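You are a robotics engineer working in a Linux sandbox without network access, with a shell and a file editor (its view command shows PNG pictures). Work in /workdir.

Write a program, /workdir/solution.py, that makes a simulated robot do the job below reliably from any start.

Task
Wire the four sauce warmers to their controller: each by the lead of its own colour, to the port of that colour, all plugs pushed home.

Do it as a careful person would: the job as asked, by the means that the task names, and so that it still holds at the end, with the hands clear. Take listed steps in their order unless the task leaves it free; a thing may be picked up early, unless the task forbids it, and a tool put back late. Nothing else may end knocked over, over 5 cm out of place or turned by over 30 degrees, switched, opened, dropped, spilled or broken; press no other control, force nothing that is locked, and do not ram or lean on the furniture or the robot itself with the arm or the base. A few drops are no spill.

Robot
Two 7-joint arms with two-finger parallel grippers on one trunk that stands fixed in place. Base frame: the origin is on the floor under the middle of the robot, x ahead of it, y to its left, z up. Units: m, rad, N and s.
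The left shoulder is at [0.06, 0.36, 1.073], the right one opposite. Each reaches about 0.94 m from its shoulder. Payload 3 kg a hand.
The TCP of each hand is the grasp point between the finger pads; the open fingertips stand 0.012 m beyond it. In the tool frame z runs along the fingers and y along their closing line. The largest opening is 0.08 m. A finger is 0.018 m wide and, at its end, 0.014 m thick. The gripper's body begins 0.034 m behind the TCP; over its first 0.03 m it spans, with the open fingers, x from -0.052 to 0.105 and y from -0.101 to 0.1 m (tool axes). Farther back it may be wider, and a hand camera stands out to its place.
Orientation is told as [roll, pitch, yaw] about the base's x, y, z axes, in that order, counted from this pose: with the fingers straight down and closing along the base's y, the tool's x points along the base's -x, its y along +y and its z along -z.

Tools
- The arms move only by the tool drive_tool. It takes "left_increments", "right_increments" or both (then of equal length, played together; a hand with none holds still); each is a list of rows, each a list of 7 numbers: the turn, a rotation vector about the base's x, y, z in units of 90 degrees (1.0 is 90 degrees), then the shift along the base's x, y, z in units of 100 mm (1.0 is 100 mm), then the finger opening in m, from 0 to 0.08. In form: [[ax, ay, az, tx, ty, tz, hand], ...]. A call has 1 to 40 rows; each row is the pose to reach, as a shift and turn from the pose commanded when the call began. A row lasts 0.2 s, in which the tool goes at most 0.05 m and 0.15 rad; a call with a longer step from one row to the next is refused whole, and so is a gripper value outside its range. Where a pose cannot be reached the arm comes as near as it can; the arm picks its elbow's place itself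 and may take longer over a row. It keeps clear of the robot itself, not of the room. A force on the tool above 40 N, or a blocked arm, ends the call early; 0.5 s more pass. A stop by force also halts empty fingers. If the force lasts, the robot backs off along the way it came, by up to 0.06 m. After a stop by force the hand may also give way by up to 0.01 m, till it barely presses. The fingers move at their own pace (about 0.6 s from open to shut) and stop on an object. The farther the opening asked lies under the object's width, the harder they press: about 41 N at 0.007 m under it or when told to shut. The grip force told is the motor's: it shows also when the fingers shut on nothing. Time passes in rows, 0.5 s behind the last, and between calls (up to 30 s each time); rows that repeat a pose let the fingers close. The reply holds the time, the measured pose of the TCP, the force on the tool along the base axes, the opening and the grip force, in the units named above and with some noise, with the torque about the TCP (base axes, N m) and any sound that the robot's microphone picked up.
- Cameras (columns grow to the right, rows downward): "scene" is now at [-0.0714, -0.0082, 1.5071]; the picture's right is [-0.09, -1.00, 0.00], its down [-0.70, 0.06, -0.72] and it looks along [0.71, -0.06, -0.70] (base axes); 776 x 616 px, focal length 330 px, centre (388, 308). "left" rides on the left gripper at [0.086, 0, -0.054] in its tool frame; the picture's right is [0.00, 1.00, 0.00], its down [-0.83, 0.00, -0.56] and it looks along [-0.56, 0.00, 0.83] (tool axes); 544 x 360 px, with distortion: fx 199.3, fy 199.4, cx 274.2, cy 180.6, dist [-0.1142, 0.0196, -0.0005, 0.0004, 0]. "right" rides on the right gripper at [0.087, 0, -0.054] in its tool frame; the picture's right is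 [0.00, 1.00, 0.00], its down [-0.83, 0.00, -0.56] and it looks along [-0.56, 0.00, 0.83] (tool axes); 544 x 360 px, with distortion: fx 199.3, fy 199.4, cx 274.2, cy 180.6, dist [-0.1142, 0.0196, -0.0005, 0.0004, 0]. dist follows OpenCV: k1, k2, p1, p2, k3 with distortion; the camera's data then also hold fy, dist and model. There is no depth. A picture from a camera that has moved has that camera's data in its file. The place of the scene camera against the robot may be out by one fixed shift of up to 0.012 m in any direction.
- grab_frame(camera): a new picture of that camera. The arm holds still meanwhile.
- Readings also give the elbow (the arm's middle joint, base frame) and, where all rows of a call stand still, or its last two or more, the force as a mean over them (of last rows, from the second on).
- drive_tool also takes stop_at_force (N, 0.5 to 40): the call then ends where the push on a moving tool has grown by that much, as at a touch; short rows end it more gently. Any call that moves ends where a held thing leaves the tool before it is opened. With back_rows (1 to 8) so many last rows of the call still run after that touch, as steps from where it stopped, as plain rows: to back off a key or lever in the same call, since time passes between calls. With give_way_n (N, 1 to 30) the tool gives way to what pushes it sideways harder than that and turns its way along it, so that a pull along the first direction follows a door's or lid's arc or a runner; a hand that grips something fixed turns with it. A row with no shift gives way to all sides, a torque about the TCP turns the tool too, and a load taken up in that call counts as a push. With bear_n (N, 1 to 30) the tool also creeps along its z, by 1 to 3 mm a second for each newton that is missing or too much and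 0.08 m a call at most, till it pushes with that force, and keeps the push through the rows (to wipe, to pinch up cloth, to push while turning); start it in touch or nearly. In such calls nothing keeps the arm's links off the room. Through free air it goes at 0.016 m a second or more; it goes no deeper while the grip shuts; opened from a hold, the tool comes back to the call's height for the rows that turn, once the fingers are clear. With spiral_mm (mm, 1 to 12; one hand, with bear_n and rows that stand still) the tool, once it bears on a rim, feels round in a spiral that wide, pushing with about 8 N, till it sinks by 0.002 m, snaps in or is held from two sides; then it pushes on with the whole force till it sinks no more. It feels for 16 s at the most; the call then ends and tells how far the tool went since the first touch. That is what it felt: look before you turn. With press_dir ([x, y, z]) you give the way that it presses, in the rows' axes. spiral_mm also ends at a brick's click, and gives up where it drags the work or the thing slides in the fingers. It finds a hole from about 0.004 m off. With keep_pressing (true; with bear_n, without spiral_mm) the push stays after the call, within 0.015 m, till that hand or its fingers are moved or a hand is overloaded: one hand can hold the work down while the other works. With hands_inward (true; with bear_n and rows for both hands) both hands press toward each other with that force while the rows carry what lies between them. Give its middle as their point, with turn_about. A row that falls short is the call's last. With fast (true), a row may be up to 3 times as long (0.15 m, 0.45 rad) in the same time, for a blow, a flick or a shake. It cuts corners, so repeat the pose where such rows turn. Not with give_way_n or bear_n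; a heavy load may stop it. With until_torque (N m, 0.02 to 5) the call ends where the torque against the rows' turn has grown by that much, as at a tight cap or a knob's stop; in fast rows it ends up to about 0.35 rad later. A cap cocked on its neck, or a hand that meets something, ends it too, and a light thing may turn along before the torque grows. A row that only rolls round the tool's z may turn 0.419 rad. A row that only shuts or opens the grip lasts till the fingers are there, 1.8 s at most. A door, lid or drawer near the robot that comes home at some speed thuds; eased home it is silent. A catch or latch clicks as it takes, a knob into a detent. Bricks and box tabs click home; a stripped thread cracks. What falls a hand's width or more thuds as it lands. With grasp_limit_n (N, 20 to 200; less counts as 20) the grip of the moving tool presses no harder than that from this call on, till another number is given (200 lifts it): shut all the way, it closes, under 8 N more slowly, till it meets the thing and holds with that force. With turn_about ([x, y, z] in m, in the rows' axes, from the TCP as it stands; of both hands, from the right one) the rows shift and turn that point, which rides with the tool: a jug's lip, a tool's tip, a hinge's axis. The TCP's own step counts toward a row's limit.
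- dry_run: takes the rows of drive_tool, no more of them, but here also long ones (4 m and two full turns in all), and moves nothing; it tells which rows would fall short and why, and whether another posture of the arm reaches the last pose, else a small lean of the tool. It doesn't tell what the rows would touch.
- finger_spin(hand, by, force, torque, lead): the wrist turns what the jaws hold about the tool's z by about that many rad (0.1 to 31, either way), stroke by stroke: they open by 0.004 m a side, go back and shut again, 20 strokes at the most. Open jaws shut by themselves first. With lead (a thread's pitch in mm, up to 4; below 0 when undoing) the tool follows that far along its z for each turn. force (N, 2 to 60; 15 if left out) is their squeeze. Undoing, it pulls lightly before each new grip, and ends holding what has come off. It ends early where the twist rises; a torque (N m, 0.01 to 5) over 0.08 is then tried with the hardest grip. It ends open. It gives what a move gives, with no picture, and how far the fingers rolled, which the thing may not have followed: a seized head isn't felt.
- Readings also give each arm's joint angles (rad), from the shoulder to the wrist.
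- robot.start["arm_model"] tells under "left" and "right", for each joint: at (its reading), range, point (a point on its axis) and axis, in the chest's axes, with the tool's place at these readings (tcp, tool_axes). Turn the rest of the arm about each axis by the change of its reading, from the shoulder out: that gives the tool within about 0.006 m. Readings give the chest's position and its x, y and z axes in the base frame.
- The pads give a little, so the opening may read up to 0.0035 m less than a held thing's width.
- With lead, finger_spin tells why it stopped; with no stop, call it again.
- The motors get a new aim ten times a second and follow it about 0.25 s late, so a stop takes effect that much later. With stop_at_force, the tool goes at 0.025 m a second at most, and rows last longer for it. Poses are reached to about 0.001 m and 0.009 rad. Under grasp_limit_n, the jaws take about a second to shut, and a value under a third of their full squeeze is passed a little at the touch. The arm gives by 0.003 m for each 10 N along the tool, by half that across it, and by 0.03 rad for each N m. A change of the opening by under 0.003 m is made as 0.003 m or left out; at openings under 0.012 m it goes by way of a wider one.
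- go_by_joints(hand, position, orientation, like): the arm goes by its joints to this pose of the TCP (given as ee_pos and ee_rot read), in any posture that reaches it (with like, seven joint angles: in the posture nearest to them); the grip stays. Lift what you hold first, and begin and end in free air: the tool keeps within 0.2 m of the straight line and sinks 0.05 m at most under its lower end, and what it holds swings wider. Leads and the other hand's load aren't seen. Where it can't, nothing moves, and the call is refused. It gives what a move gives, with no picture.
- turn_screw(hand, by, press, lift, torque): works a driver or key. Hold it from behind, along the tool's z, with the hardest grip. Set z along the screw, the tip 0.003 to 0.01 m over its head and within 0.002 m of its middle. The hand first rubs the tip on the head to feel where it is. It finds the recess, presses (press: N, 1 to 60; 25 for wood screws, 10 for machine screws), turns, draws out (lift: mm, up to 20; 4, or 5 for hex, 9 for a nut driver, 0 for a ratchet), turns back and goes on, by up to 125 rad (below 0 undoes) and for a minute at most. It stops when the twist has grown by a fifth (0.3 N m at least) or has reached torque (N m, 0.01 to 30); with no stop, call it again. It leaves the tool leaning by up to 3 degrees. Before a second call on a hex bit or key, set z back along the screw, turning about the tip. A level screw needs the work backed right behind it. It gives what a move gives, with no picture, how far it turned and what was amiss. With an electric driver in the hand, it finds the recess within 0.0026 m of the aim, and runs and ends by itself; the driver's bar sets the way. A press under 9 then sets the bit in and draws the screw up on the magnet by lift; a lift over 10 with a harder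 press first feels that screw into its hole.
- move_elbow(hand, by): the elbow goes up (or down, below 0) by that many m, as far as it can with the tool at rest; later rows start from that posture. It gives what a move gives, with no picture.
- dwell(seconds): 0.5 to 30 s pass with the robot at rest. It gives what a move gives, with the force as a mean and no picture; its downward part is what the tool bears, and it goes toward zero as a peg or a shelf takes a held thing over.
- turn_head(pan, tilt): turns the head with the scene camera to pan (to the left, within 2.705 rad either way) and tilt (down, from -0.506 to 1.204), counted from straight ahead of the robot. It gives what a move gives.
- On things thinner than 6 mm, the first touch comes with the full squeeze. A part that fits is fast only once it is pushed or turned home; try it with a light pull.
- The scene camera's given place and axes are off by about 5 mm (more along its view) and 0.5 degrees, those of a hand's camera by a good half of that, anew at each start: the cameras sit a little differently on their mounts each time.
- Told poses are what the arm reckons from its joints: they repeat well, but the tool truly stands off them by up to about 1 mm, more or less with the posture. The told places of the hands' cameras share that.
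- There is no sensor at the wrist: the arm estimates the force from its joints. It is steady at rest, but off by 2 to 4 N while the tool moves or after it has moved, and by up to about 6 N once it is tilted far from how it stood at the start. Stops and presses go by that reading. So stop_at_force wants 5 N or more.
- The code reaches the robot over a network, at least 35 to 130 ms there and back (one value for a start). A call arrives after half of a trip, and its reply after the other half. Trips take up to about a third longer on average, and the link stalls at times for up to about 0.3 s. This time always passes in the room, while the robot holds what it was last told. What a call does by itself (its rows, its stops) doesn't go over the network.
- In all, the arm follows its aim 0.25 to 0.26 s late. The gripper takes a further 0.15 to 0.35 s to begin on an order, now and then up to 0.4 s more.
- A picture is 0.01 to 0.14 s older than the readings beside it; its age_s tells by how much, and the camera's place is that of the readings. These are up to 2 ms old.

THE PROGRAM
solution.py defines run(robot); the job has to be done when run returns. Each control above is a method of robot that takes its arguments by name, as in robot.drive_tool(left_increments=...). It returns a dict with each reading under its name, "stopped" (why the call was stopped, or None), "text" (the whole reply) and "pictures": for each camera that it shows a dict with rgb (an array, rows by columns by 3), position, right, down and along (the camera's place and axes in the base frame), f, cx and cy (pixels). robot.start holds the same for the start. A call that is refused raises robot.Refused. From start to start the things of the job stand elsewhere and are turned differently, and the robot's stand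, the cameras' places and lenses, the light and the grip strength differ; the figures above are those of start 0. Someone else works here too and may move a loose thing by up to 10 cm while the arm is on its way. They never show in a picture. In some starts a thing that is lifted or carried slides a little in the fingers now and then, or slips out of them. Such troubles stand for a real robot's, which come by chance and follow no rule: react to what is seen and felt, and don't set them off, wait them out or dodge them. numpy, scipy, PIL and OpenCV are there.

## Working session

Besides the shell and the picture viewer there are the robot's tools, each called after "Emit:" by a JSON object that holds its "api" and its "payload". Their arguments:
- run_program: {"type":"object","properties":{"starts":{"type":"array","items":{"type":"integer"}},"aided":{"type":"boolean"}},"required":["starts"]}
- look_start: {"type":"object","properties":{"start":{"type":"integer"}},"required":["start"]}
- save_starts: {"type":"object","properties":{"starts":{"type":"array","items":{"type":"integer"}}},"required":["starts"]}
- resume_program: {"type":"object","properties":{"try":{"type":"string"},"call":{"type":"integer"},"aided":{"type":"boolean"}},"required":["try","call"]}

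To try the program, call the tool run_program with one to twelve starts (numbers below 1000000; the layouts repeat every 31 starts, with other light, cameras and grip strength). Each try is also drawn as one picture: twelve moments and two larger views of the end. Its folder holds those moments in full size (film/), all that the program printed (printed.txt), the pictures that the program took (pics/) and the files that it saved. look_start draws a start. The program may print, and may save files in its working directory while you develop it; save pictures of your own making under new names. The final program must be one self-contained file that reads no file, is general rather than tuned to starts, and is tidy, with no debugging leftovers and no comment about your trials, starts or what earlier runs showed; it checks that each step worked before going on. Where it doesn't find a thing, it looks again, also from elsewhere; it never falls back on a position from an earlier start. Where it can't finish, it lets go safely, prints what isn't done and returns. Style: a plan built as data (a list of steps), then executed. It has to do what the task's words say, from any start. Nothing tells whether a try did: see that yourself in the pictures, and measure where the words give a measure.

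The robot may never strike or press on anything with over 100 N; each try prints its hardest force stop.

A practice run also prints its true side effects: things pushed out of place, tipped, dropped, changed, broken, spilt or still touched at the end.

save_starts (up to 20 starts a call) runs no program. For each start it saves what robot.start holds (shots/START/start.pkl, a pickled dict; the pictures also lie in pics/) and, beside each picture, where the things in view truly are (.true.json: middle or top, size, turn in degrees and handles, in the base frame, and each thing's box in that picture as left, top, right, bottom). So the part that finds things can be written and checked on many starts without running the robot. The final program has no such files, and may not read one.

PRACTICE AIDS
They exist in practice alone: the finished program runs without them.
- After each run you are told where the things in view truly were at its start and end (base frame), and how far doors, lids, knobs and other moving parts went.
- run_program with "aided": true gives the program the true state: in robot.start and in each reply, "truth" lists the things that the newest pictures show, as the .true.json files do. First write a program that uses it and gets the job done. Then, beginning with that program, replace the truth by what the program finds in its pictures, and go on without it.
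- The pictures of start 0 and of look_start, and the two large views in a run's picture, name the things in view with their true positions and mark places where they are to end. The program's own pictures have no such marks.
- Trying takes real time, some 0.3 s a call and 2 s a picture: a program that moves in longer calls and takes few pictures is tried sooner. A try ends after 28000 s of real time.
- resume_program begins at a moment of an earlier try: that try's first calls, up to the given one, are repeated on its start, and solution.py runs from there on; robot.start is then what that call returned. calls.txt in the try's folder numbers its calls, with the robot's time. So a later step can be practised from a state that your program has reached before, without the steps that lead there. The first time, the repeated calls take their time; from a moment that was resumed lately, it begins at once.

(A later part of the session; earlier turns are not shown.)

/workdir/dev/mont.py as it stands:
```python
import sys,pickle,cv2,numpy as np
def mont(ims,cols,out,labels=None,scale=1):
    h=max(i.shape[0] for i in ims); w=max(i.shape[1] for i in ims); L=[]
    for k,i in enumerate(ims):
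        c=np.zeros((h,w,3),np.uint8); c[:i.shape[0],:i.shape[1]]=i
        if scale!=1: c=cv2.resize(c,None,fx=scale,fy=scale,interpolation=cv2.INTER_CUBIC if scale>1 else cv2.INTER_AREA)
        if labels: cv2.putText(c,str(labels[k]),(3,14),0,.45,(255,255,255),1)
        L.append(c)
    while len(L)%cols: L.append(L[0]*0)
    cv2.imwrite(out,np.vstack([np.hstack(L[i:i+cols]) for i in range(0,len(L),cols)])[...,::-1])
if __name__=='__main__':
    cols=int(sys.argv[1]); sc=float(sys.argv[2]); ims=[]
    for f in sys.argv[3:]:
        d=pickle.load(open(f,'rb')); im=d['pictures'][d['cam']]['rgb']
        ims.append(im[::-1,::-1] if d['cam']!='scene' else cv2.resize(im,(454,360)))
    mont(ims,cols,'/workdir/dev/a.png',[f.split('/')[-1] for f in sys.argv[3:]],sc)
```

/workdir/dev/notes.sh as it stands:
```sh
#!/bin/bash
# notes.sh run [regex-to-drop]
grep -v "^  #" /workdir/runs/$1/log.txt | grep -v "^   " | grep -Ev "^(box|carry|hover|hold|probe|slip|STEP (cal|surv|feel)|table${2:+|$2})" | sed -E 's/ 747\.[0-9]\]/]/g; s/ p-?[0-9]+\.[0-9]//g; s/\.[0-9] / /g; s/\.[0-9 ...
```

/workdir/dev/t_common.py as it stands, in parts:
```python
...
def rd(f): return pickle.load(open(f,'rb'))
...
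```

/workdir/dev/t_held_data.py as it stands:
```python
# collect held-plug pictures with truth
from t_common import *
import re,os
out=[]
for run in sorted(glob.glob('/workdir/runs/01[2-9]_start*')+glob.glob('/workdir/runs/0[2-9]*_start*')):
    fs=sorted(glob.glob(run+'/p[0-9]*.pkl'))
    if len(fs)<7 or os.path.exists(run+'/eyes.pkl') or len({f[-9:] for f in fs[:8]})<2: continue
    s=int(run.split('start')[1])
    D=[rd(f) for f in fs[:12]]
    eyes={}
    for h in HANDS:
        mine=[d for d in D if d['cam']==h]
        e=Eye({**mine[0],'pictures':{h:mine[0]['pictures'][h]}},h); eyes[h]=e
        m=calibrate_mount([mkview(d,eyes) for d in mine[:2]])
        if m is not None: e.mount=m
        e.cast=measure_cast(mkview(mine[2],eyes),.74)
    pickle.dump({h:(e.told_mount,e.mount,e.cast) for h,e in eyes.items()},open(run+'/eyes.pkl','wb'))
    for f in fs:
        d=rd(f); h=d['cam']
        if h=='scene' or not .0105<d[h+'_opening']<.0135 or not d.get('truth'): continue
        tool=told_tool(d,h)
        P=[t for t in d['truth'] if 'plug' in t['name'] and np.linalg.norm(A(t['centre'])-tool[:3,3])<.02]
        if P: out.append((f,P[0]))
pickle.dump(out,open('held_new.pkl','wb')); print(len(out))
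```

```bash
cd /workdir/dev && python3 t_held_data.py 2>&1 | tail -3; ./notes.sh 022_start7 'STEP (insp|conn)' | cut -c1-150
```

```text
106
STEP set_aside yellow @33 p12
set aside yellow[585 137 746] y295 yellow[546 118 746] y296 @38 p14
take yellow[585 137 746] y295 0.6010 left G(a0 u0.00 t0.30 r0.00 c1 e0) @42 p15
put yellow[727. 651 746] y86 0.0000 0.0000 @50 p16
set aside yellow[723 644. 746] y84 yellow[557 169 746] y255 @62 p18
take yellow[557 169 746] y254 0.5675 left G(a0 u0.00 t0.30 r0.00 c1 e0) @66 p19
put yellow[675. 651 746] y86 0.0000 0.0000 @74 p20
set aside yellow[719 605 746] y16 yellow[679 644 746] y76 @86 p22
STEP set_aside red @86 p22
set aside red[558. -93 746] y104 red[596. -88 746] y109 @86 p22
aside 1.0539 P[644. -348. 751.] y369 t0.00 r0.00 P[590. -402. 766.] y369 t0.00 r0.00 P[590. -629. 766.] y369 t0.00 r0.00 @90 p23
pinched 0.0027 [644 -347 752] @96 p23
set aside red[551 -366 746] y89 red[594 -362 746] y104 @107 p25
STEP free_lead green @107 p25
pinned @107 p25
STEP wire green @107 p25
straighten [2 0 -2 2 0 1. -0] [0 -0 -1 2 -0 1. 0] @108 p25
fetch the green warmer green[652 -197 746] y88 green[612 -221 746] y89 | way green[612 -221 746] y89 @111 p26
take green[612 -221 746] y89 0.6133 right G(a0 u0.00 t0.30 r0.00 c1 e0) @112 p26
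put green[584. -211 746] y86 0.0000 0.0000 @119 p27
fetch the green warmer green[652 -195 746] y89 green[583 -209 746] y86 | way @133 p30
take green[652 -195 746] y89 1.0136 right G(a0 u0.00 t0.30 r-0.23 c1 e0) @134 p30
seat the green warmer 0.0004 True @166 p34
fetch the green port green[577 -191 746] y61 | way @174 p37
take green[577 -191 746] y61 0.5737 right G(a0 u0.00 t0.30 r0.00 c1 e0) @175 p37
seat the green port 0.0004 True @207 p41
STEP free_lead blue @207 p41
pinned 0.1000 blue[720 202 746] y278 [0 0 0] 0.2800 blue[676 198 746] y277 [0 0 0] @212 p43
straighten [0 -0 -0 2 -0 1. 0] [-0. -0 -0 2 -0 0 -0] @213 p43
take blue[721 202 746] y275 1.2834 left G(a-10 u0.00 t0.00 r0.33 c1 e0) @217 p44
pull P[716. 211. 761.] y-86 t0.01 r0.32 P[684. 289. 910.] y-86 t0.01 r0.32 P[684. 289. 910.] y-86 t0.01 r0.32 0.2700 @226 p45
haul stop [1 2 -2. ] 0.0119 @227 p45
put blue[636. 142 746] y-57 0.0000 0.0000 @230 p45
STEP wire blue @237 p45
fetch the blue port blue[654 105 746] y267 blue[635 138 746] y298 | way blue[635 138 746] y298 @245 p48
take blue[635 138 746] y298 0.4095 left G(a0 u0.00 t0.30 r0.00 c5 e0) @246 p48
put blue[571. 97 746] y-86 0.0000 0.0000 @253 p49
fetch the blue port blue[652 93 746] y292 blue[572 96 746] y280 | way blue[572 96 746] y280 @266 p52
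take blue[572 97 746] y281 0.0000 left G(a0 u0.00 t0.30 r0.00 c1 e0) @269 p53
put blue[558. 96 746] y-86 0.0240 0.0000 @276 p54
fetch the blue port blue[652. 91 746] y296 blue[558 96. 746] y279 | way @290 p57
take blue[652. 91 746] y296 0.3450 left G(a0 u0.00 t0.30 r0.23 c1 e0) @291 p57
seat the blue port 0.0004 True @323 p61
fetch the blue warmer blue[518 36 746] y303 | way @331 p64
straighten [1 -1 -1 2 -1 1 0] [0 -0 -1 2 -0 1. 0] @332 p64
take blue[518 36 746] y303 0.0000 right G(a0 u0.00 t0.30 r0.00 c1 e0) @334 p64
seat the blue warmer 0.0006 True @365 p68
STEP free_lead yellow @365 p68
pinned @370 p70
STEP wire yellow @370 p70
fetch the yellow port yellow[723. 608 746] y16 yellow[681 647 746] y77 | way @373 p71
take yellow[723. 608 746] y16 0.4936 left G(a0 u0.00 t0.30 r0.00 c1 e0) @374 p71
seat the yellow port 0.0026 True @407 p75
fetch the yellow warmer yellow[583 412 746] y70 | way @415 p78
take yellow[583 412 746] y70 0.4754 left G(a0 u0.00 t0.30 r0.00 c1 e0) @416 p78
seat the yellow warmer 0.0017 True @446 p82
STEP free_lead red @446 p82
pinned @455 p86
STEP wire red @455 p86
TROUBLE found no loose red plug @471 p94
TROUBLE found no loose red plug @479 p98
TROUBLE found no loose red plug @487 p102
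TROUBLE found no loose red plug @495 p106
TROUBLE found no loose red plug @503 p110
TROUBLE found no loose red plug @511 p114
TROUBLE found no loose red plug @519 p118
```

```bash
cd /workdir/dev && cat seq.py && python3 seq.py 022_start7:22:45:8
```

```text
# python3 seq.py rundir [first last N] : top views of each survey
from t_common import *
import re,os
W=.72
def tops(run,lo=0,hi=9999,N=12,res=.0027):
    fs=[f for f in sorted(glob.glob('/workdir/runs/'+run+'/p[0-9]*.pkl')) if lo<=int(re.findall(r'/p(\d+)',f)[0])<=hi]
    X,Y=np.meshgrid(np.arange(.88,.44,-res),np.arange(W,-W,-res),indexing='ij'); P=np.dstack([X,Y,0*X+.744])
    cur={}; out=[]; lab=[]; last=None
    for f in fs:
        d=rd(f); h=d['cam']
        if h=='scene': continue
        pos=d[h+'_ee_pos']
        if abs(pos[2]-.98)>.015 or abs(d[h+'_ee_rot'][1])>.1 or abs(pos[1])>.25: continue
        v=View.__new__(View); v.picture=d['pictures'][h]; v.camera=picture_frame(v.picture)
        uv=v.project(P).astype(np.float32); cur[h]=cv2.remap(v.picture['rgb'],uv[...,0],uv[...,1],cv2.INTER_CUBIC)
        if len(cur)==2:
            im=np.where((Y>0)[...,None],cur['left'],cur['right']); cur={}
            small=cv2.GaussianBlur(im[50:200].astype(np.float32),(0,0),1.5); small=small[...,0]-small[...,2]+abs(small[...,0]-small[...,1])
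            if last is None or np.mean(abs(small-last)>25)>.004: out.append((255*(im/255.)**.8).astype(np.uint8)); lab.append(run[4:]+' '+os.path.basename(f)[:4]); last=small
            if len(out)>=N: break
    return out,lab
if __name__=='__main__':
    O=[];L=[]
    for a in sys.argv[1:]:
        p=a.split(':'); o,l=tops(p[0],*map(int,p[1:])); O+=o; L+=l
    mont(O,3,'/workdir/dev/a.png',L)
```

View /workdir/dev/a.png

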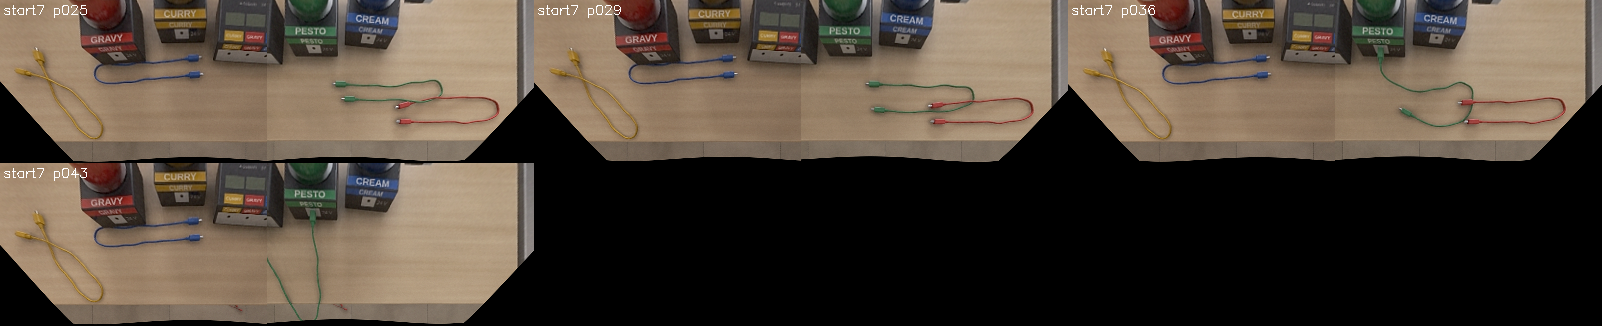

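```bash
cd /workdir/dev && ./notes.sh 022_start16 'STEP (insp|conn)|straighten|take|seat' | cut -c1-150 | head -50; python3 seq.py 022_start16:0:99:15
```

```text
STEP set_aside yellow @23 p8
set aside yellow[531 207] y258 yellow[574 198] y261 @28 p10
aside 1.0592 P[607. 463. 752.] y366 t0.00 r0.00 P[590. 480. 767.] y366 t0.00 r0.00 P[590. 727. 767.] y366 t0.00 r0.00 @32 p11
pinched 0.0025 [607. 462 752] @38 p11
set aside yellow[535 475] y268 yellow[595 462] y251 @49 p13
STEP set_aside red @49 p13
set aside red[615 40. ] y87 red[652 39] y68 @49 p13
aside 2.9792 P[578. -206. 752.] y65 t0.00 r0.00 P[590. -218. 767.] y65 t0.00 r0.00 P[590. -633. 767.] y65 t0.00 r0.00 @53 p14
pinched 0.0031 [577 -205 752] @59 p14
set aside red[625 -381 ] y79 red[619 -457 ] y89 @75 p18
STEP free_lead green @75 p18
pinned @75 p18
STEP wire green @75 p18
fetch the green warmer green[685. -65] y95 green[643 -76] y101 | way @78 p19
put green[597. -27] y86 0.0000 0.0000 @87 p20
fetch the green warmer green[635 -38] y71 green[596 -28] y90 | way @101 p23
fetch the green port green[592 -33] y89 | way @141 p30
STEP free_lead blue @173 p34
pinned @178 p36
STEP wire blue @178 p36
fetch the blue port blue[662 268] y275 blue[623 275] y273 | way blue[623 275] y273 @181 p37
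put blue[571. 212] y-29 0.0000 0.0000 @189 p38
fetch the blue port blue[679. 227] y283 blue[579 197] y303 | way @203 p41
fetch the blue warmer blue[533 38] y283 | way @242 p48
STEP free_lead yellow @275 p52
pinned @284 p56
STEP wire yellow @284 p56
TROUBLE found no loose yellow plug @300 p64
TROUBLE found no loose yellow plug @308 p68
TROUBLE found no loose yellow plug @316 p72
TROUBLE found no loose yellow plug @324 p76
TROUBLE found no loose yellow plug @332 p80
TROUBLE found no loose yellow plug @340 p84
TROUBLE found no loose yellow plug @348 p88
```

View /workdir/dev/a.png

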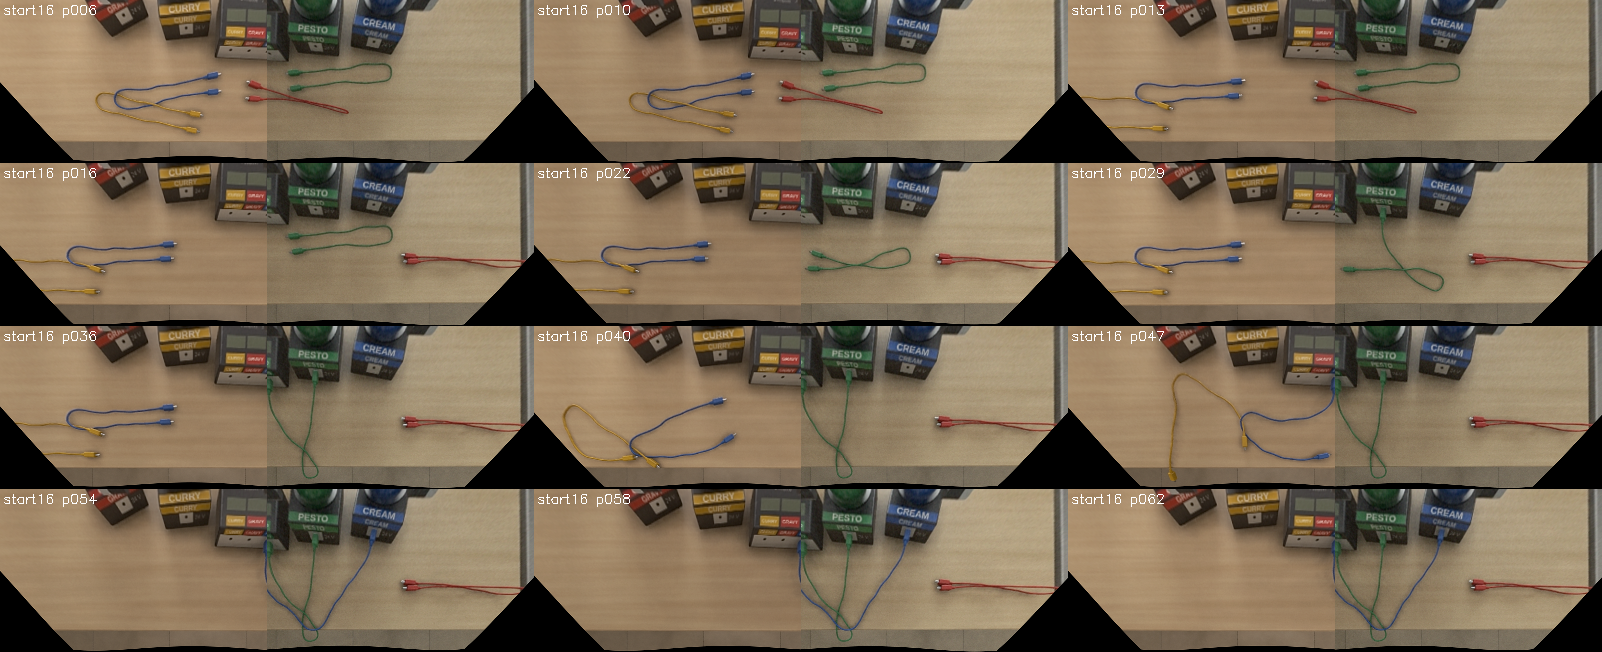

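```bash
cd /workdir/dev; ./notes.sh 022_start9 'STEP (insp|conn)|straighten|take|seat' | cut -c1-150 | head -60; python3 seq.py 022_start9:0:140:15
```

```text
STEP set_aside yellow @23 p8
set aside yellow[625 67 746] y253 yellow[666 51 746] y251 @28 p10
put yellow[675. 647 746] y86 0.0000 0.0000 @40 p12
set aside yellow[692 589 746] y19 yellow[609 123 746] y249 @51 p14
put yellow[766. 647 746] y86 0.0000 0.0000 @63 p16
set aside yellow[703 576 746] y26 yellow[752 610 746] y106 @75 p18
STEP set_aside red @75 p18
set aside red[615 -128 746] y65 red[655 -147 746] y65 @75 p18
put red[779. -552 746] y-86 0.0000 0.0000 @89 p20
set aside red[778 -551 746] y284 red[615 -139 746] y85 @100 p22
put red[727. -552 746] y-86 0.0000 0.0000 @112 p24
set aside red[775 -542 746] y335 red[728 -549 746] y283 @124 p26
STEP free_lead green @124 p26
pinned @124 p26
STEP wire green @124 p26
fetch the green warmer green[714 -61 746] y81 green[671 -54 746] y84 | way @127 p27
put green[623. -42 746] y86 0.0000 0.0000 @135 p28
fetch the green warmer green[669 -45 746] y54 green[623 -43. 746] y87 | way @148 p31
fetch the green port green[614 -76 746] y77 | way @189 p38
STEP free_lead blue @221 p42
pinned 0.1640 blue[663 242 746] y261 [0 0 0] 0.2320 blue[655 176 746] y276 [0 0 0] @226 p44
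pull P[664. 246. 759.] y-99 t0.30 r0.12 P[712. 386. 910.] y-99 t0.30 r0.12 P[712. 386. 910.] y-99 t0.30 r0.12 0.3180 @238 p46
put blue[610. 213 746] y-86 0.0241 0.0000 @241 p46
STEP wire blue @246 p46
fetch the blue port blue[652 171 746] y250 blue[609 214 746] y297 | way @254 p49
tow 1.1860 left P[571. 160. 751.] y315 t0.00 r0.00 5 P[626. -43. 766.] y315 t0.00 r0.00 @299 p58
pinched 0.0026 [570 160 752] @305 p58
tow 1.0883 left P[573. -3. 751.] y343 t0.00 r0.00 5 P[678. 179. 766.] y343 t0.00 r0.00 @324 p63
pinched 0.0023 [572 -2 752] @330 p63
tow 1.1563 left P[574. 145. 751.] y324 t0.00 r0.00 5 P[628. -58. 766.] y324 t0.00 r0.00 @348 p68
pinched 0.0026 [573 144 753] @354 p68
tow 1.0883 left P[582. -18. 751.] y343 t0.00 r0.00 7 P[687. 164. 766.] y343 t0.00 r0.00 @373 p73
pinched 0.0026 [582 -17 752] @379 p73
tow 1.1499 left P[565. 112. 751.] y343 t0.00 r0.00 3 P[670. -70. 766.] y343 t0.00 r0.00 @397 p78
pinched 0.0021 [565 111 752] @403 p78
TROUBLE found no loose blue plug @417 p82
TROUBLE found no loose blue plug @425 p86
TROUBLE found no loose blue plug @433 p90
TROUBLE found no loose blue plug @441 p94
TROUBLE found no loose blue plug @449 p98
TROUBLE found no loose blue plug @457 p102
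TROUBLE found no loose blue plug @465 p106
```

View /workdir/dev/a.png

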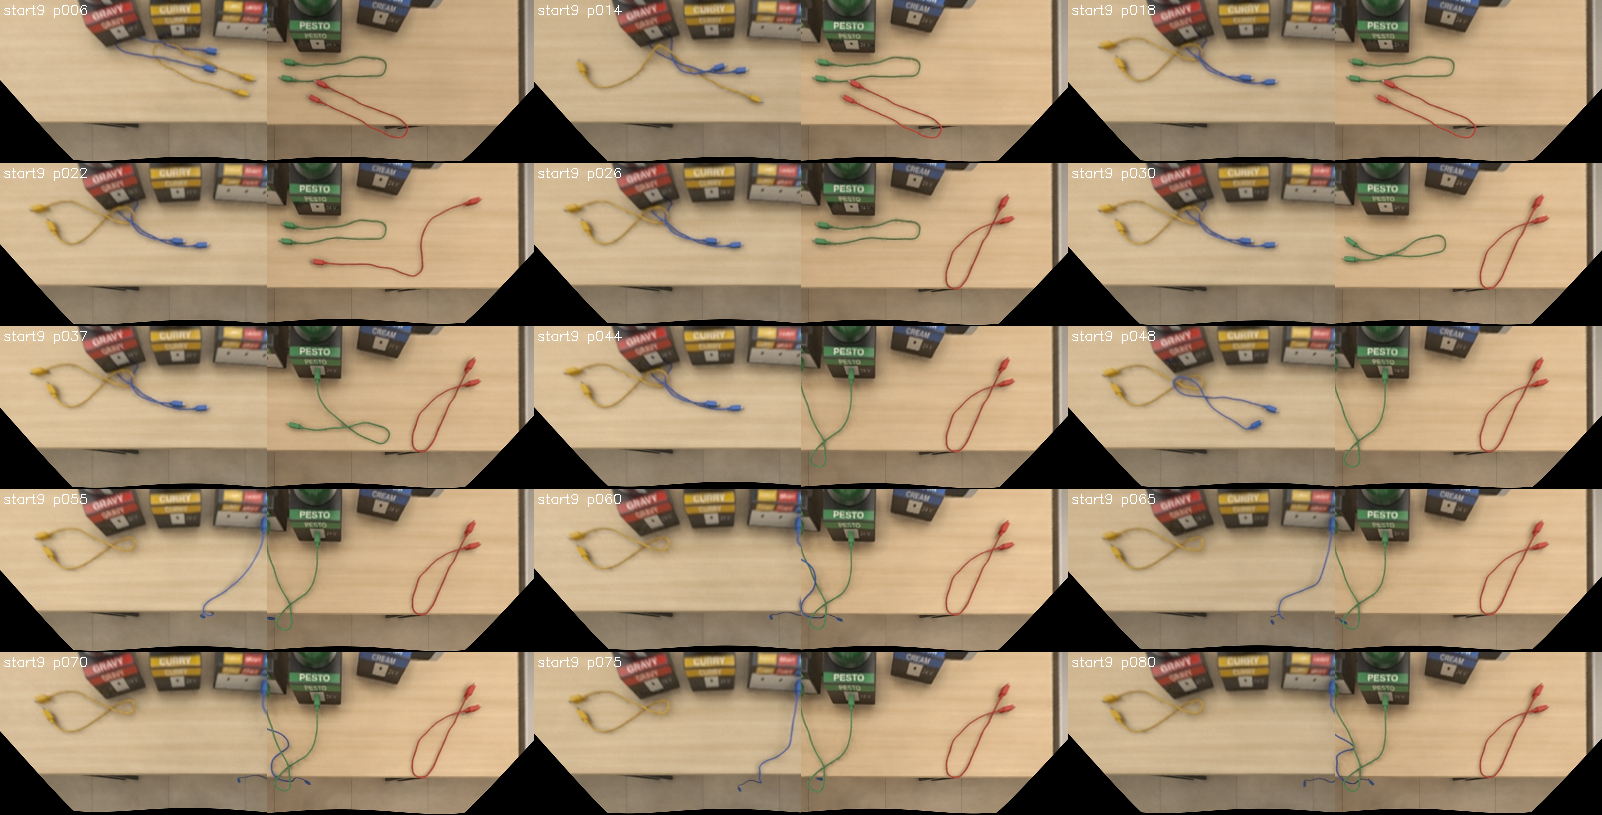

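```bash
cd /workdir/dev; ./notes.sh 022_start22 'STEP (insp|conn|free)|straighten|take|pinned @|pinched' | cut -c1-130 | head -70; python3 seq.py 022_start22:0:200:21
```

```text
STEP set_aside yellow @23 p8
set aside yellow[548 156 746] y251 yellow[586 136. 746] y247 @28 p10
aside 2.1633 P[669. 390. 751.] y550 t0.00 r0.00 P[590. 469. 766.] y550 t0.00 r0.00 P[590. 675. 766.] y550 t0.00 r0.00 @32 p11
set aside yellow[536 430 746] y271 yellow[599 401 746] y269 @51 p13
STEP set_aside red @51 p13
set aside red[643 -8 746] y88 red[599 -6 746] y88 @51 p13
aside 1.0463 P[621. -269. 751.] y367 t0.00 r0.00 P[590. -299. 766.] y367 t0.00 r0.00 P[590. -685. 766.] y367 t0.00 r0.00 @55 p14
set aside red[559 -428 746] y89 red[632 -429 746] y87 @72 p16
STEP wire green @72 p16
fetch the green warmer green[702 -143. 746] y93 green[658 -146. 746] y94 | way green[658 -146. 746] y94 @75 p17
put green[610. -125 746] y86 0.0000 0.0000 @83 p18
fetch the green warmer green[702 -142 746] y94 green[607 -125 746] y87 | way @96 p21
put green[649. -170 746] y29 0.0000 0.0000 @104 p22
fetch the green warmer green[642 -128 746] y84 green[608 -128 746] y90 | way @117 p25
seat the green warmer 0.0016 True @153 p29
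fetch the green port green[607 -124. 746] y81 | way @161 p32
seat the green port 0.0006 True @192 p36
STEP wire blue @197 p38
fetch the blue port blue[705 128 746] y282 blue[665 118 746] y283 | way blue[665 118 746] y283 @200 p39
put blue[597. 98 746] y-86 0.0000 0.0000 @208 p40
fetch the blue port blue[704 127 746] y281 blue[596 99 746] y275 | way @221 p43
seat the blue port 0.0007 True @254 p47
fetch the blue warmer blue[534. 9 746] y262 | way @262 p50
seat the blue warmer 0.0004 True @294 p54
STEP wire yellow @299 p56
fetch the yellow warmer yellow[599 400 746] y269 yellow[536 428 746] y271 | way @302 p57
seat the yellow warmer 0.0017 True @334 p61
tow 1.1217 left P[519. 223. 751.] y334 t0.00 r0.00 5 P[668. 75. 766.] y334 t0.00 r0.00 @347 p66
tow 1.0431 left P[521. 115. 751.] y4 t0.00 r0.00 5 P[681. 115. 766.] y4 t0.00 r0.00 @371 p71
tow 1.0423 left P[531. 129. 751.] y4 t0.00 r0.00 7 P[669. 209. 766.] y4 t0.00 r0.00 @395 p76
tow 1.0607 left P[523. 176. 751.] y9 t0.00 r0.00 5 P[671. 27. 766.] y9 t0.00 r0.00 @419 p81
TROUBLE found no loose yellow plug @438 p84
fetch the yellow port yellow[560 397 746] y188 | way @445 p87
seat the yellow port 0.0033 False @492 p91
seat the yellow port 0.0051 False @524 p92
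seat the yellow port 0.0046 False @560 p93
seat the yellow port 0.0049 False @594 p94
STEP wire red @599 p96
fetch the red port red[632 -429 746] y87 red[559 -426 746] y89 | way red[559 -426 746] y89 @603 p97
put red[571. -258 746] y-29 0.0000 0.0000 @613 p99
fetch the red port red[638 -416 746] y-3 red[566 -235 746] y16 | way red[566 -235 746] y16 @627 p102
put red[662. -138 746] y0 0.0004 0.0000 @639 p104
fetch the red port red[637. -413 746] y330 red[661 -138 746] y10 | way @653 p107
seat the red port 0.0021 True @686 p111
fetch the red warmer red[701 -133 746] y334 | way @694 p114
seat the red warmer 0.0009 True @730 p118
```

View /workdir/dev/a.png

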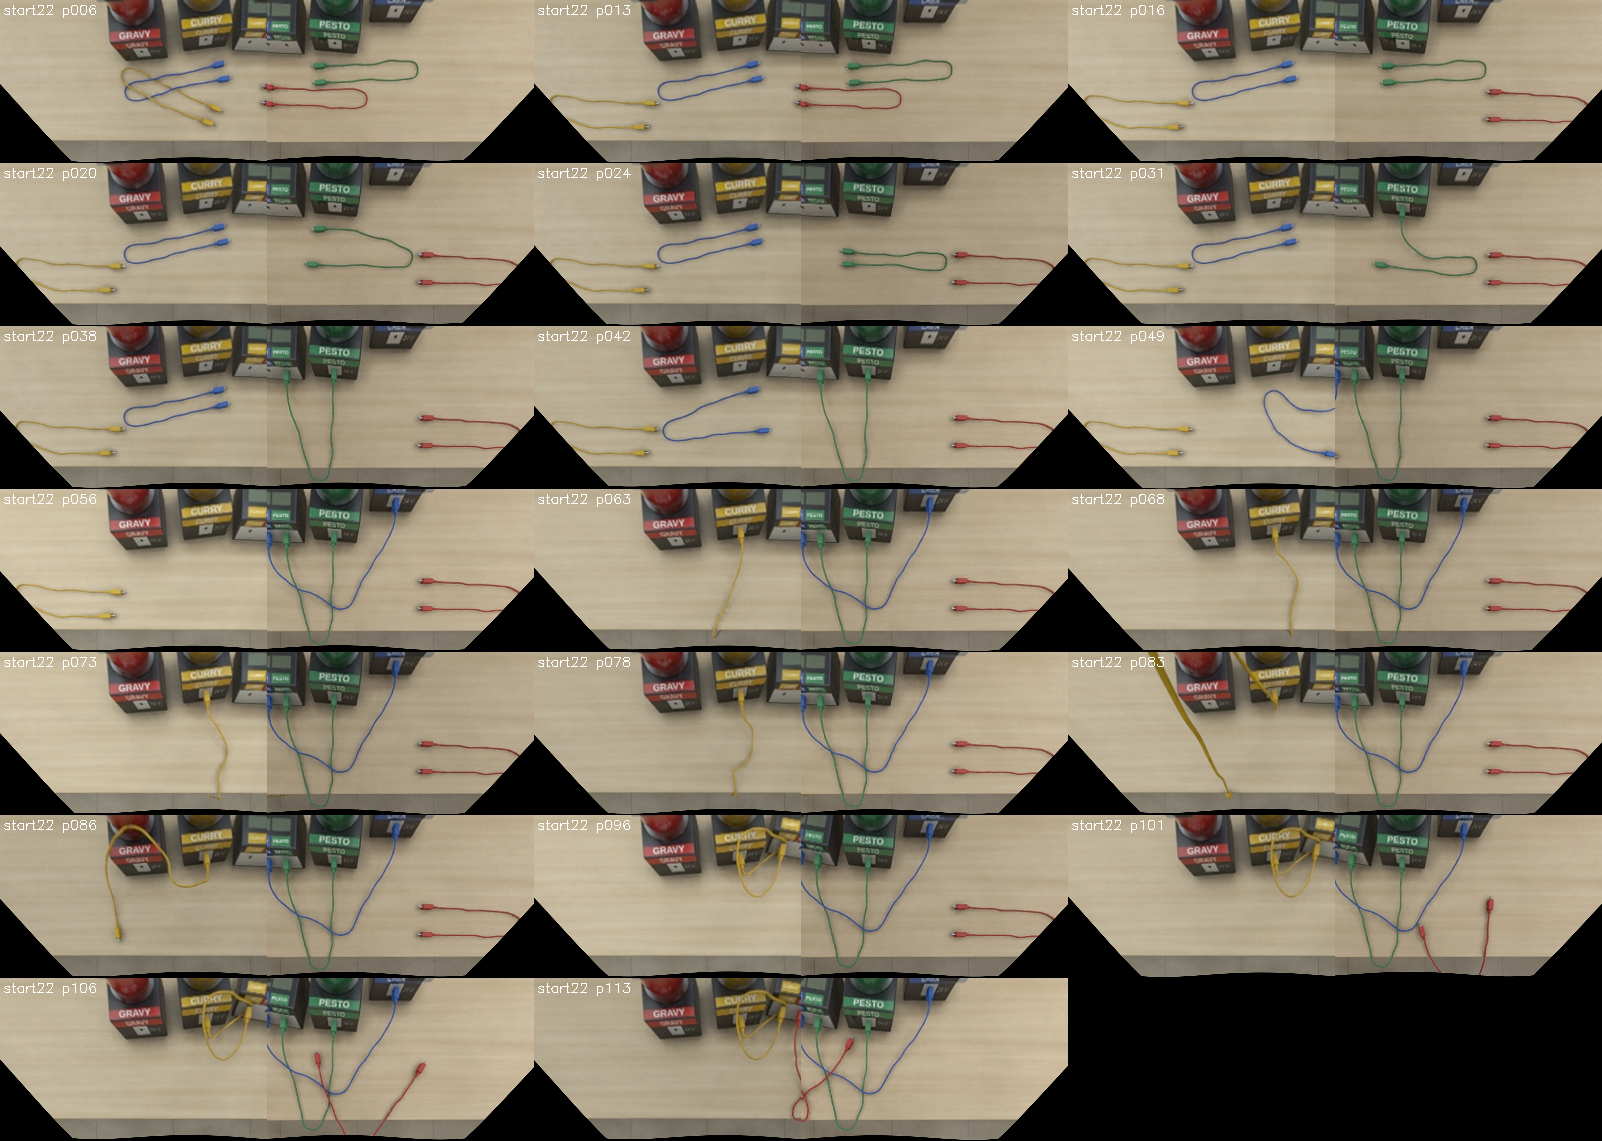

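```bash
cd /workdir/dev && cat t_common.py | head -40; cat > t_tmp.py <<'E'
from t_common import *
fs=sorted(glob.glob('/workdir/runs/022_start22/p0[0-9]*.pkl'))
O=[];L=[]
for n in (2,1,83,84):
    f=[f for f in fs if '/p%03d'%n in f][0]; d=rd(f); im=d['pictures'][d['cam']]['rgb']
    O.append(im); L.append('%d op %.3f'%(n,d[d['cam']+'_opening']))
from PIL import Image
sc=np.array(Image.open('/workdir/start0/pics/000_scene.png').convert('RGB'))
O.append(cv2.resize(sc[200:616,70:700],(544,360))); L.append('scene')
film=sorted(glob.glob('/workdir/runs/022_start9/film/*')); print(film[-3:])
im=np.array(Image.open(film[-1]).convert('RGB')); print(im.shape); O.append(cv2.resize(im,(544,360))); L.append('film')
mont(O,3,'/workdir/dev/a.png',L)
E
python3 t_tmp.py
```

```text
import sys,pickle,glob,time,json; sys.path.insert(0,'/workdir/dev')
for _f in ('p0_head','p1_vision','p2_plugs','p3_space'):
    try: exec(compile(open(f'/workdir/dev/{_f}.py').read(),_f,'exec'))
    except FileNotFoundError: pass
from mont import mont
A=np.array
np.set_printoptions(precision=1,suppress=True,linewidth=200)
STARTS=[0,1,3,5,7,10,13,17,20,23,28,29]
def rd(f): return pickle.load(open(f,'rb'))
def mkview(d,eyes): return View(d['pictures'][d['cam']],eyes[d['cam']],d[d['cam']+'_opening'])
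def session(s):
    st=rd(f'/workdir/shots/{s}/start.pkl'); eyes={h:Eye(st,h) for h in HANDS}
    D={f.split('/')[-1][:-4]:rd(f) for f in sorted(glob.glob(f'/workdir/runs/009_start{s}/p0*.pkl'))}
    for h in HANDS:
        ov=[d for k,d in D.items() if 'over' in k and d['cam']==h][0]
        eyes[h].cast=measure_cast(mkview(ov,eyes),.74)
        m=calibrate_mount([mkview(d,eyes) for k,d in D.items() if '_cal_' in k and d['cam']==h][:2])
        if m is None: print('cal failed',s,h)
        else: eyes[h].mount=m
    T={}
    for d in list(D.values())[::-1]:
        for t in d['truth']: T[t['name'] if 'plug' not in t['name'] else (t['name'],round(t['centre'][0]*50),round(t['centre'][1]*50))]=t
    return eyes,D,T
NAMES={'red':'gravy warmer','yellow':'curry warmer','green':'pesto warmer','blue':'cream warmer','controller':'warmer controller'}
def truebox(t):
    a=math.radians(t['yaw']+90); c=A(t['centre'])-heading(a)*t['size'][1]/2; c[2]=.7742; return c,a

def layout(s):
    T={}
    for f in glob.glob(f'/workdir/shots/{s}/pics/*.true.json'):
        j=json.load(open(f)); j=j if isinstance(j,list) else j.get('things',j)
        for t in j: T[(t['name'],tuple(t['centre']))]=t
    T=list(T.values()); boxes={}; plugs=[]
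    for c,n in NAMES.items():
        for t in T:
            if t['name']==n: boxes[c]=Box((c,) if c!='controller' else ('yellow','red','blue','green'),*truebox(t))
    for c in COLOURS:
        P=[A(t['centre']) for t in T if t['name']==c+' plug']; L=[A(t['centre']) for t in T if t['name']==c+' lead']
        if len(P)==2:
            d=P[0]-P[1]; n=A([d[1],-d[0],0]); n*=np.sign(n@(P[0]-L[0]))
['/workdir/runs/022_start9/film/09_687s.png', '/workdir/runs/022_start9/film/10_909s.png', '/workdir/runs/022_start9/film/11_1005s.png']
(400, 640, 3)
```

View /workdir/dev/a.png

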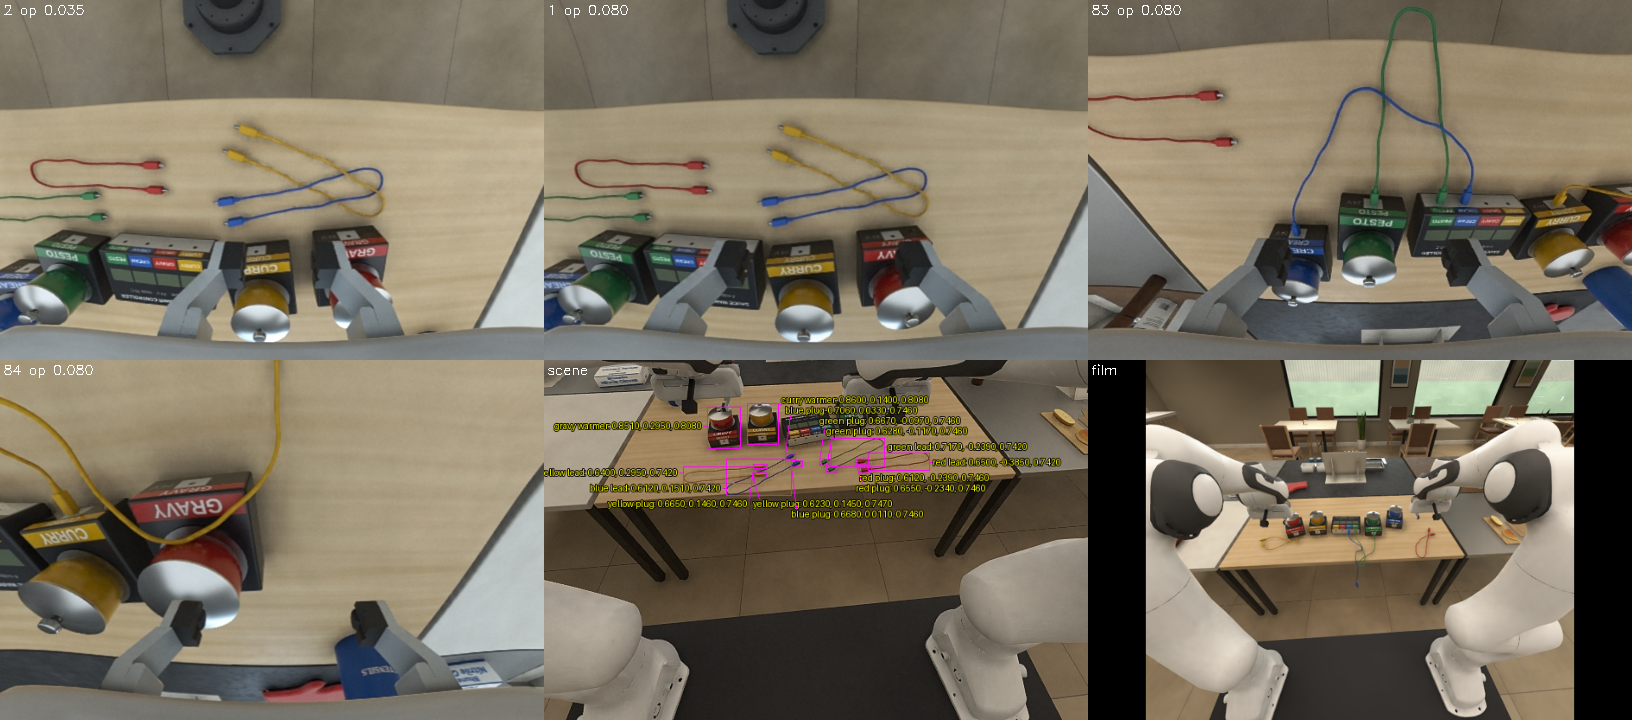

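```bash
cd /workdir/dev && cat e_push.py | head -40; cat t_replay.py; grep -n "seat\|^box\|^table" ../runs/022_start9/log.txt | cut -c1-140 | tail -12; grep -n "#29[0-9]" ../runs/022_start9/log.txt | cut -c1-150; sed -n 1,75p p1_vision.py
```

```text
def _run(spy):
    H='right'; r=spy.start
    yaw=r[H+'_ee_rot'][2]; ax=turned('z',yaw); p0=np.array(r[H+'_ee_pos'])
    PIN=np.array([0,0,-0.0155])
    def mv(d,n=2,**k):
        return spy.drive_tool(**{H+'_increments':[[0,0,0,*map(float,ax@np.array(d)/100),0.0]]*n},**k)
    def truth():
        t=spy.grab_frame(camera=H)['truth']
        log('T',[(x['name'][:7],x['centre'],x['yaw'],x['tilt']) for x in t if 'pesto' in x['name'] or x['name']=='green plug' and x['centre'][2]>.76])
    def show(r):
        p=(np.array(r[H+'_ee_pos'])-p0)@ax*1000; f=(np.array(r[H+'_wrist_force'])-f0)@ax
        log('  ',np.round(p,1),np.round(f,1),np.round((np.array(r[H+'_wrist_torque']))@ax,2),r[H+'_ee_rot'],'snap' if 'snap' in r['text'] else '', r['stopped'] or '')
        return p,f
    r=mv([0,0,2.5]); f0=np.array(r[H+'_wrist_force'])
    while True:
        p,f=show(mv([1.5,0,0]))
        if f[0]<-10: break
    truth()
    for k in range(10):
        a=0.14
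        rows=[[*map(float,ax[:,0]*s*a/(math.pi/2)),0,0,0,0.0] for s in (1,1,0,-1,-1,0,1,1,0,-1,-1,0,0)]
        log('twist'); p,f=show(spy.drive_tool(**{H+'_increments':rows},turn_about=PIN.tolist()))
        if k%3==2: truth()
        while f[0]>-10 and p[0]<16: p,f=show(mv([1.0,0,0]))
    truth()
# rebuild a Bench from a run's pictures
from t_common import *
for _f in ('p4_arm','p5_bench'): exec(compile(open(f'/workdir/dev/{_f}.py').read(),_f,'exec'))
def note(*a): pass
def G(a): return f"G(a{a.along*1000:.0f} u{a.turn:.2f} t{a.tilt:.2f} r{a.roll:.2f} c{a.clearance*1000:.0f} s{a.entry*1000:.0f})"
def PL(p): return f"{p.colour}{np.round(p.origin[:2]*1000)} y{math.degrees(p.yaw):.0f}"
def pic(run,n): return rd(glob.glob(f'/workdir/runs/{run}/p{n:03d}_*')[0])
def view_of(run,n): return mkview(pic(run,n),eyes_of('/workdir/runs/'+run))
def bench_of(run,ns,filled=()):
    b=Bench(); V=[view_of(run,n) for n in ns]; s=int(run.split('start')[1])%31
    b.boxes=full_layout(s)[0]
    for n in (CONTROLLER,*COLOURS): b.update_box(n,V,(.6,1.05,-.65,.65))
    b.filled={Socket(*f) for f in filled}; b.edge=find_table_edge(V,.74); b.update_plugs(V)
    return b
215:box green [ 741.4 -142.1  773.9] y-1.0 -> [ 743.2 -142.1  773.3] y-1.1 @160 p33
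248:box green [ 743.2 -142.1  773.3] y-1.1 -> [ 743.4 -141.8  773.2] y-0.9 @180 p35
249:seat the green warmer 0.0010 True @180 p35
280:box controller [772.5  47.1 773.8] y-3.4 -> [774.1  48.6 773.7] y-3.3 @202 p40
281:box green [ 743.4 -141.8  773.2] y-0.9 -> [ 741.  -139.6  775.7] y-0.8 @202 p40
312:box controller [774.1  48.6 773.7] y-3.3 -> [773.8  48.4 773.6] y-3.3 @221 p42
313:seat the green port 0.0008 True @221 p42
374:box controller [773.8  48.4 773.6] y-3.3 -> [774.   48.  773.8] y-3.2 @265 p51
409:box controller [774.   48.  773.8] y-3.2 -> [774.1  48.  773.8] y-3.2 @286 p53
410:seat the blue port 0.0011 True @286 p53
552:box controller [774.1  48.  773.8] y-3.2 -> [775.4  42.9 778.5] y-2.3 @417 p82
558:box controller [775.4  42.9 778.5] y-2.3 -> [773.   46.9 773.4] y-3.1 @421 p84
414:  #290 [678.4 2s] r7 [0.5989, -0.201, 0.9814] [0.0, 0.0, -0.002] F [1.4, 0.0, 0.3] op 0.0801   
415:  #291 pic 55 right
416:  #292 [681.5 2s] l6 [0.62, 0.4, 0.9801] [0.002, -0.002, -0.002] F [-0.4, -1.0, -1.1] op 0.0801   
417:  #293 pic 56 left
418:  #294 [684.1 1s] r6 [0.6202, -0.3981, 0.9793] [0.0, 0.002, 0.0] F [0.1, -0.9, -0.7] op 0.0801   
419:  #295 pic 57 right
420:  #296 [687.4 2s] r4 [0.47, -0.42, 1.0108] [0.0, -0.002, -0.002] F [1.6, -0.4, -0.2] op 0.0801   
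421:  #297 [690.2 2s] l7 [0.6139, 0.1428, 0.9101] [-0.004, -0.002, 0.002] F [-0.6, 0.5, -1.0] op 0.0801   
422:  #298 pic 58 left
423:  #299 dry [] 0.4s
# ---------------------------------------------------------------- cameras

def picture_frame(picture):
    axes = np.column_stack([picture[key] for key in ("right", "down", "along")])
    return frame(Rotation.from_matrix(axes).as_matrix(), picture["position"])


class Eye:
    """What is known of one hand camera: its place on the tool and its colour cast."""

    def __init__(self, readings, hand):
        camera = picture_frame(readings["pictures"][hand])
        self.told_mount = np.linalg.inv(told_tool(readings, hand)) @ camera
        self.mount = self.told_mount
        self.cast = np.zeros(2)


def sample(image, pixels):
    """Bilinear samples of an image; zero outside it."""
    flat = np.ascontiguousarray(pixels, np.float32).reshape(-1, pixels.shape[-2], 2)
    return cv2.remap(image, flat, None, cv2.INTER_LINEAR).reshape(pixels.shape[:-1])


class View:
    """One picture of a hand camera, with maps of what each pixel shows."""

    def __init__(self, picture, eye, opening):
        self.picture, self.eye, self.opening = picture, eye, opening
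        self.tool = picture_frame(picture) @ np.linalg.inv(eye.told_mount)
        self.camera = self.tool @ eye.mount
        rgb = cv2.GaussianBlur(picture["rgb"].astype(np.float32), (0, 0), 0.6)
        logs = np.log(rgb + 5.0)
        self.chroma = logs[..., :2] - logs[..., 1:]
        self.maps = {"light": np.log(rgb.mean(2) + 10.0)}
        for colour in COLOURS:
            self.maps[colour] = self.likeness(colour, WOOD * (0.4 if colour == "blue" else 1.0), 0.25, 0.75)
            self.maps[colour + " lead"] = self.likeness(colour, WOOD, 0.15, 0.45)
        self.maps["any"] = np.max([self.maps[colour] for colour in COLOURS], axis=0)
        self.clear = self.past_the_hand()

    def likeness(self, colour, plain, least, full):
        """How much each pixel is of this colour rather than of the plain one, 0 to 1."""
        way = COLOURS[colour] - plain
        off = self.chroma - (self.eye.cast + plain).astype(np.float32)
        along = off @ way / (way @ way)
        across = np.abs(off @ [way[1], -way[0]]) / (way @ way)
        pure = ramp(across / np.maximum(along, 0.3), 0.9, 0.55)
        return (ramp(along, least, full) * pure).astype(np.float32)

    def past_the_hand(self):
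        """1 where the view isn't blocked by the camera's own hand."""
        clear = np.ones(self.chroma.shape[:2], np.float32)
        half = self.opening / 2
        for side in (1, -1):
            pad = grid([-0.0095, 0.0095], side * (half + np.array([0.0, 0.0135])), [-0.008, 0.0095])
            root = grid([-0.011, 0.011], side * (half + np.array([0.008, 0.028])), [-0.026, -0.04])
            neck = grid([-0.010, 0.010], side * (half + np.array([0.005, 0.0145])), [-0.007])
            for part in (pad, np.vstack([neck, root])):
                self.blank(clear, carry(self.tool, part))
        rim = self.project(carry(self.tool, grid([0.016], np.linspace(-0.11, 0.11, 23), [-0.030])))
        width, height = clear.shape[::-1]
        body = np.vstack([[0, rim[0, 1]], rim, [width, rim[-1, 1]], [width, height], [0, height]])
        cv2.fillPoly(clear, [np.round(body).astype(np.int32)], 0.0)
        return clear

    def blank(self, mask, corners):
        """Zero a mask where a convex solid covers the picture."""
        corners = corners[(corners - self.camera[:3, 3]) @ self.camera[:3, 2] > 0.02]
        if len(corners) > 2:
            halfway = (corners[:, None] + corners).reshape(-1, 3) / 2
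            pixels = np.clip(self.project(halfway), -2000, 2000).astype(np.float32)
            cv2.fillConvexPoly(mask, np.round(cv2.convexHull(pixels)).astype(np.int32), 0.0)

    def without(self, solids):
        """The same view with these convex solids masked out."""
```

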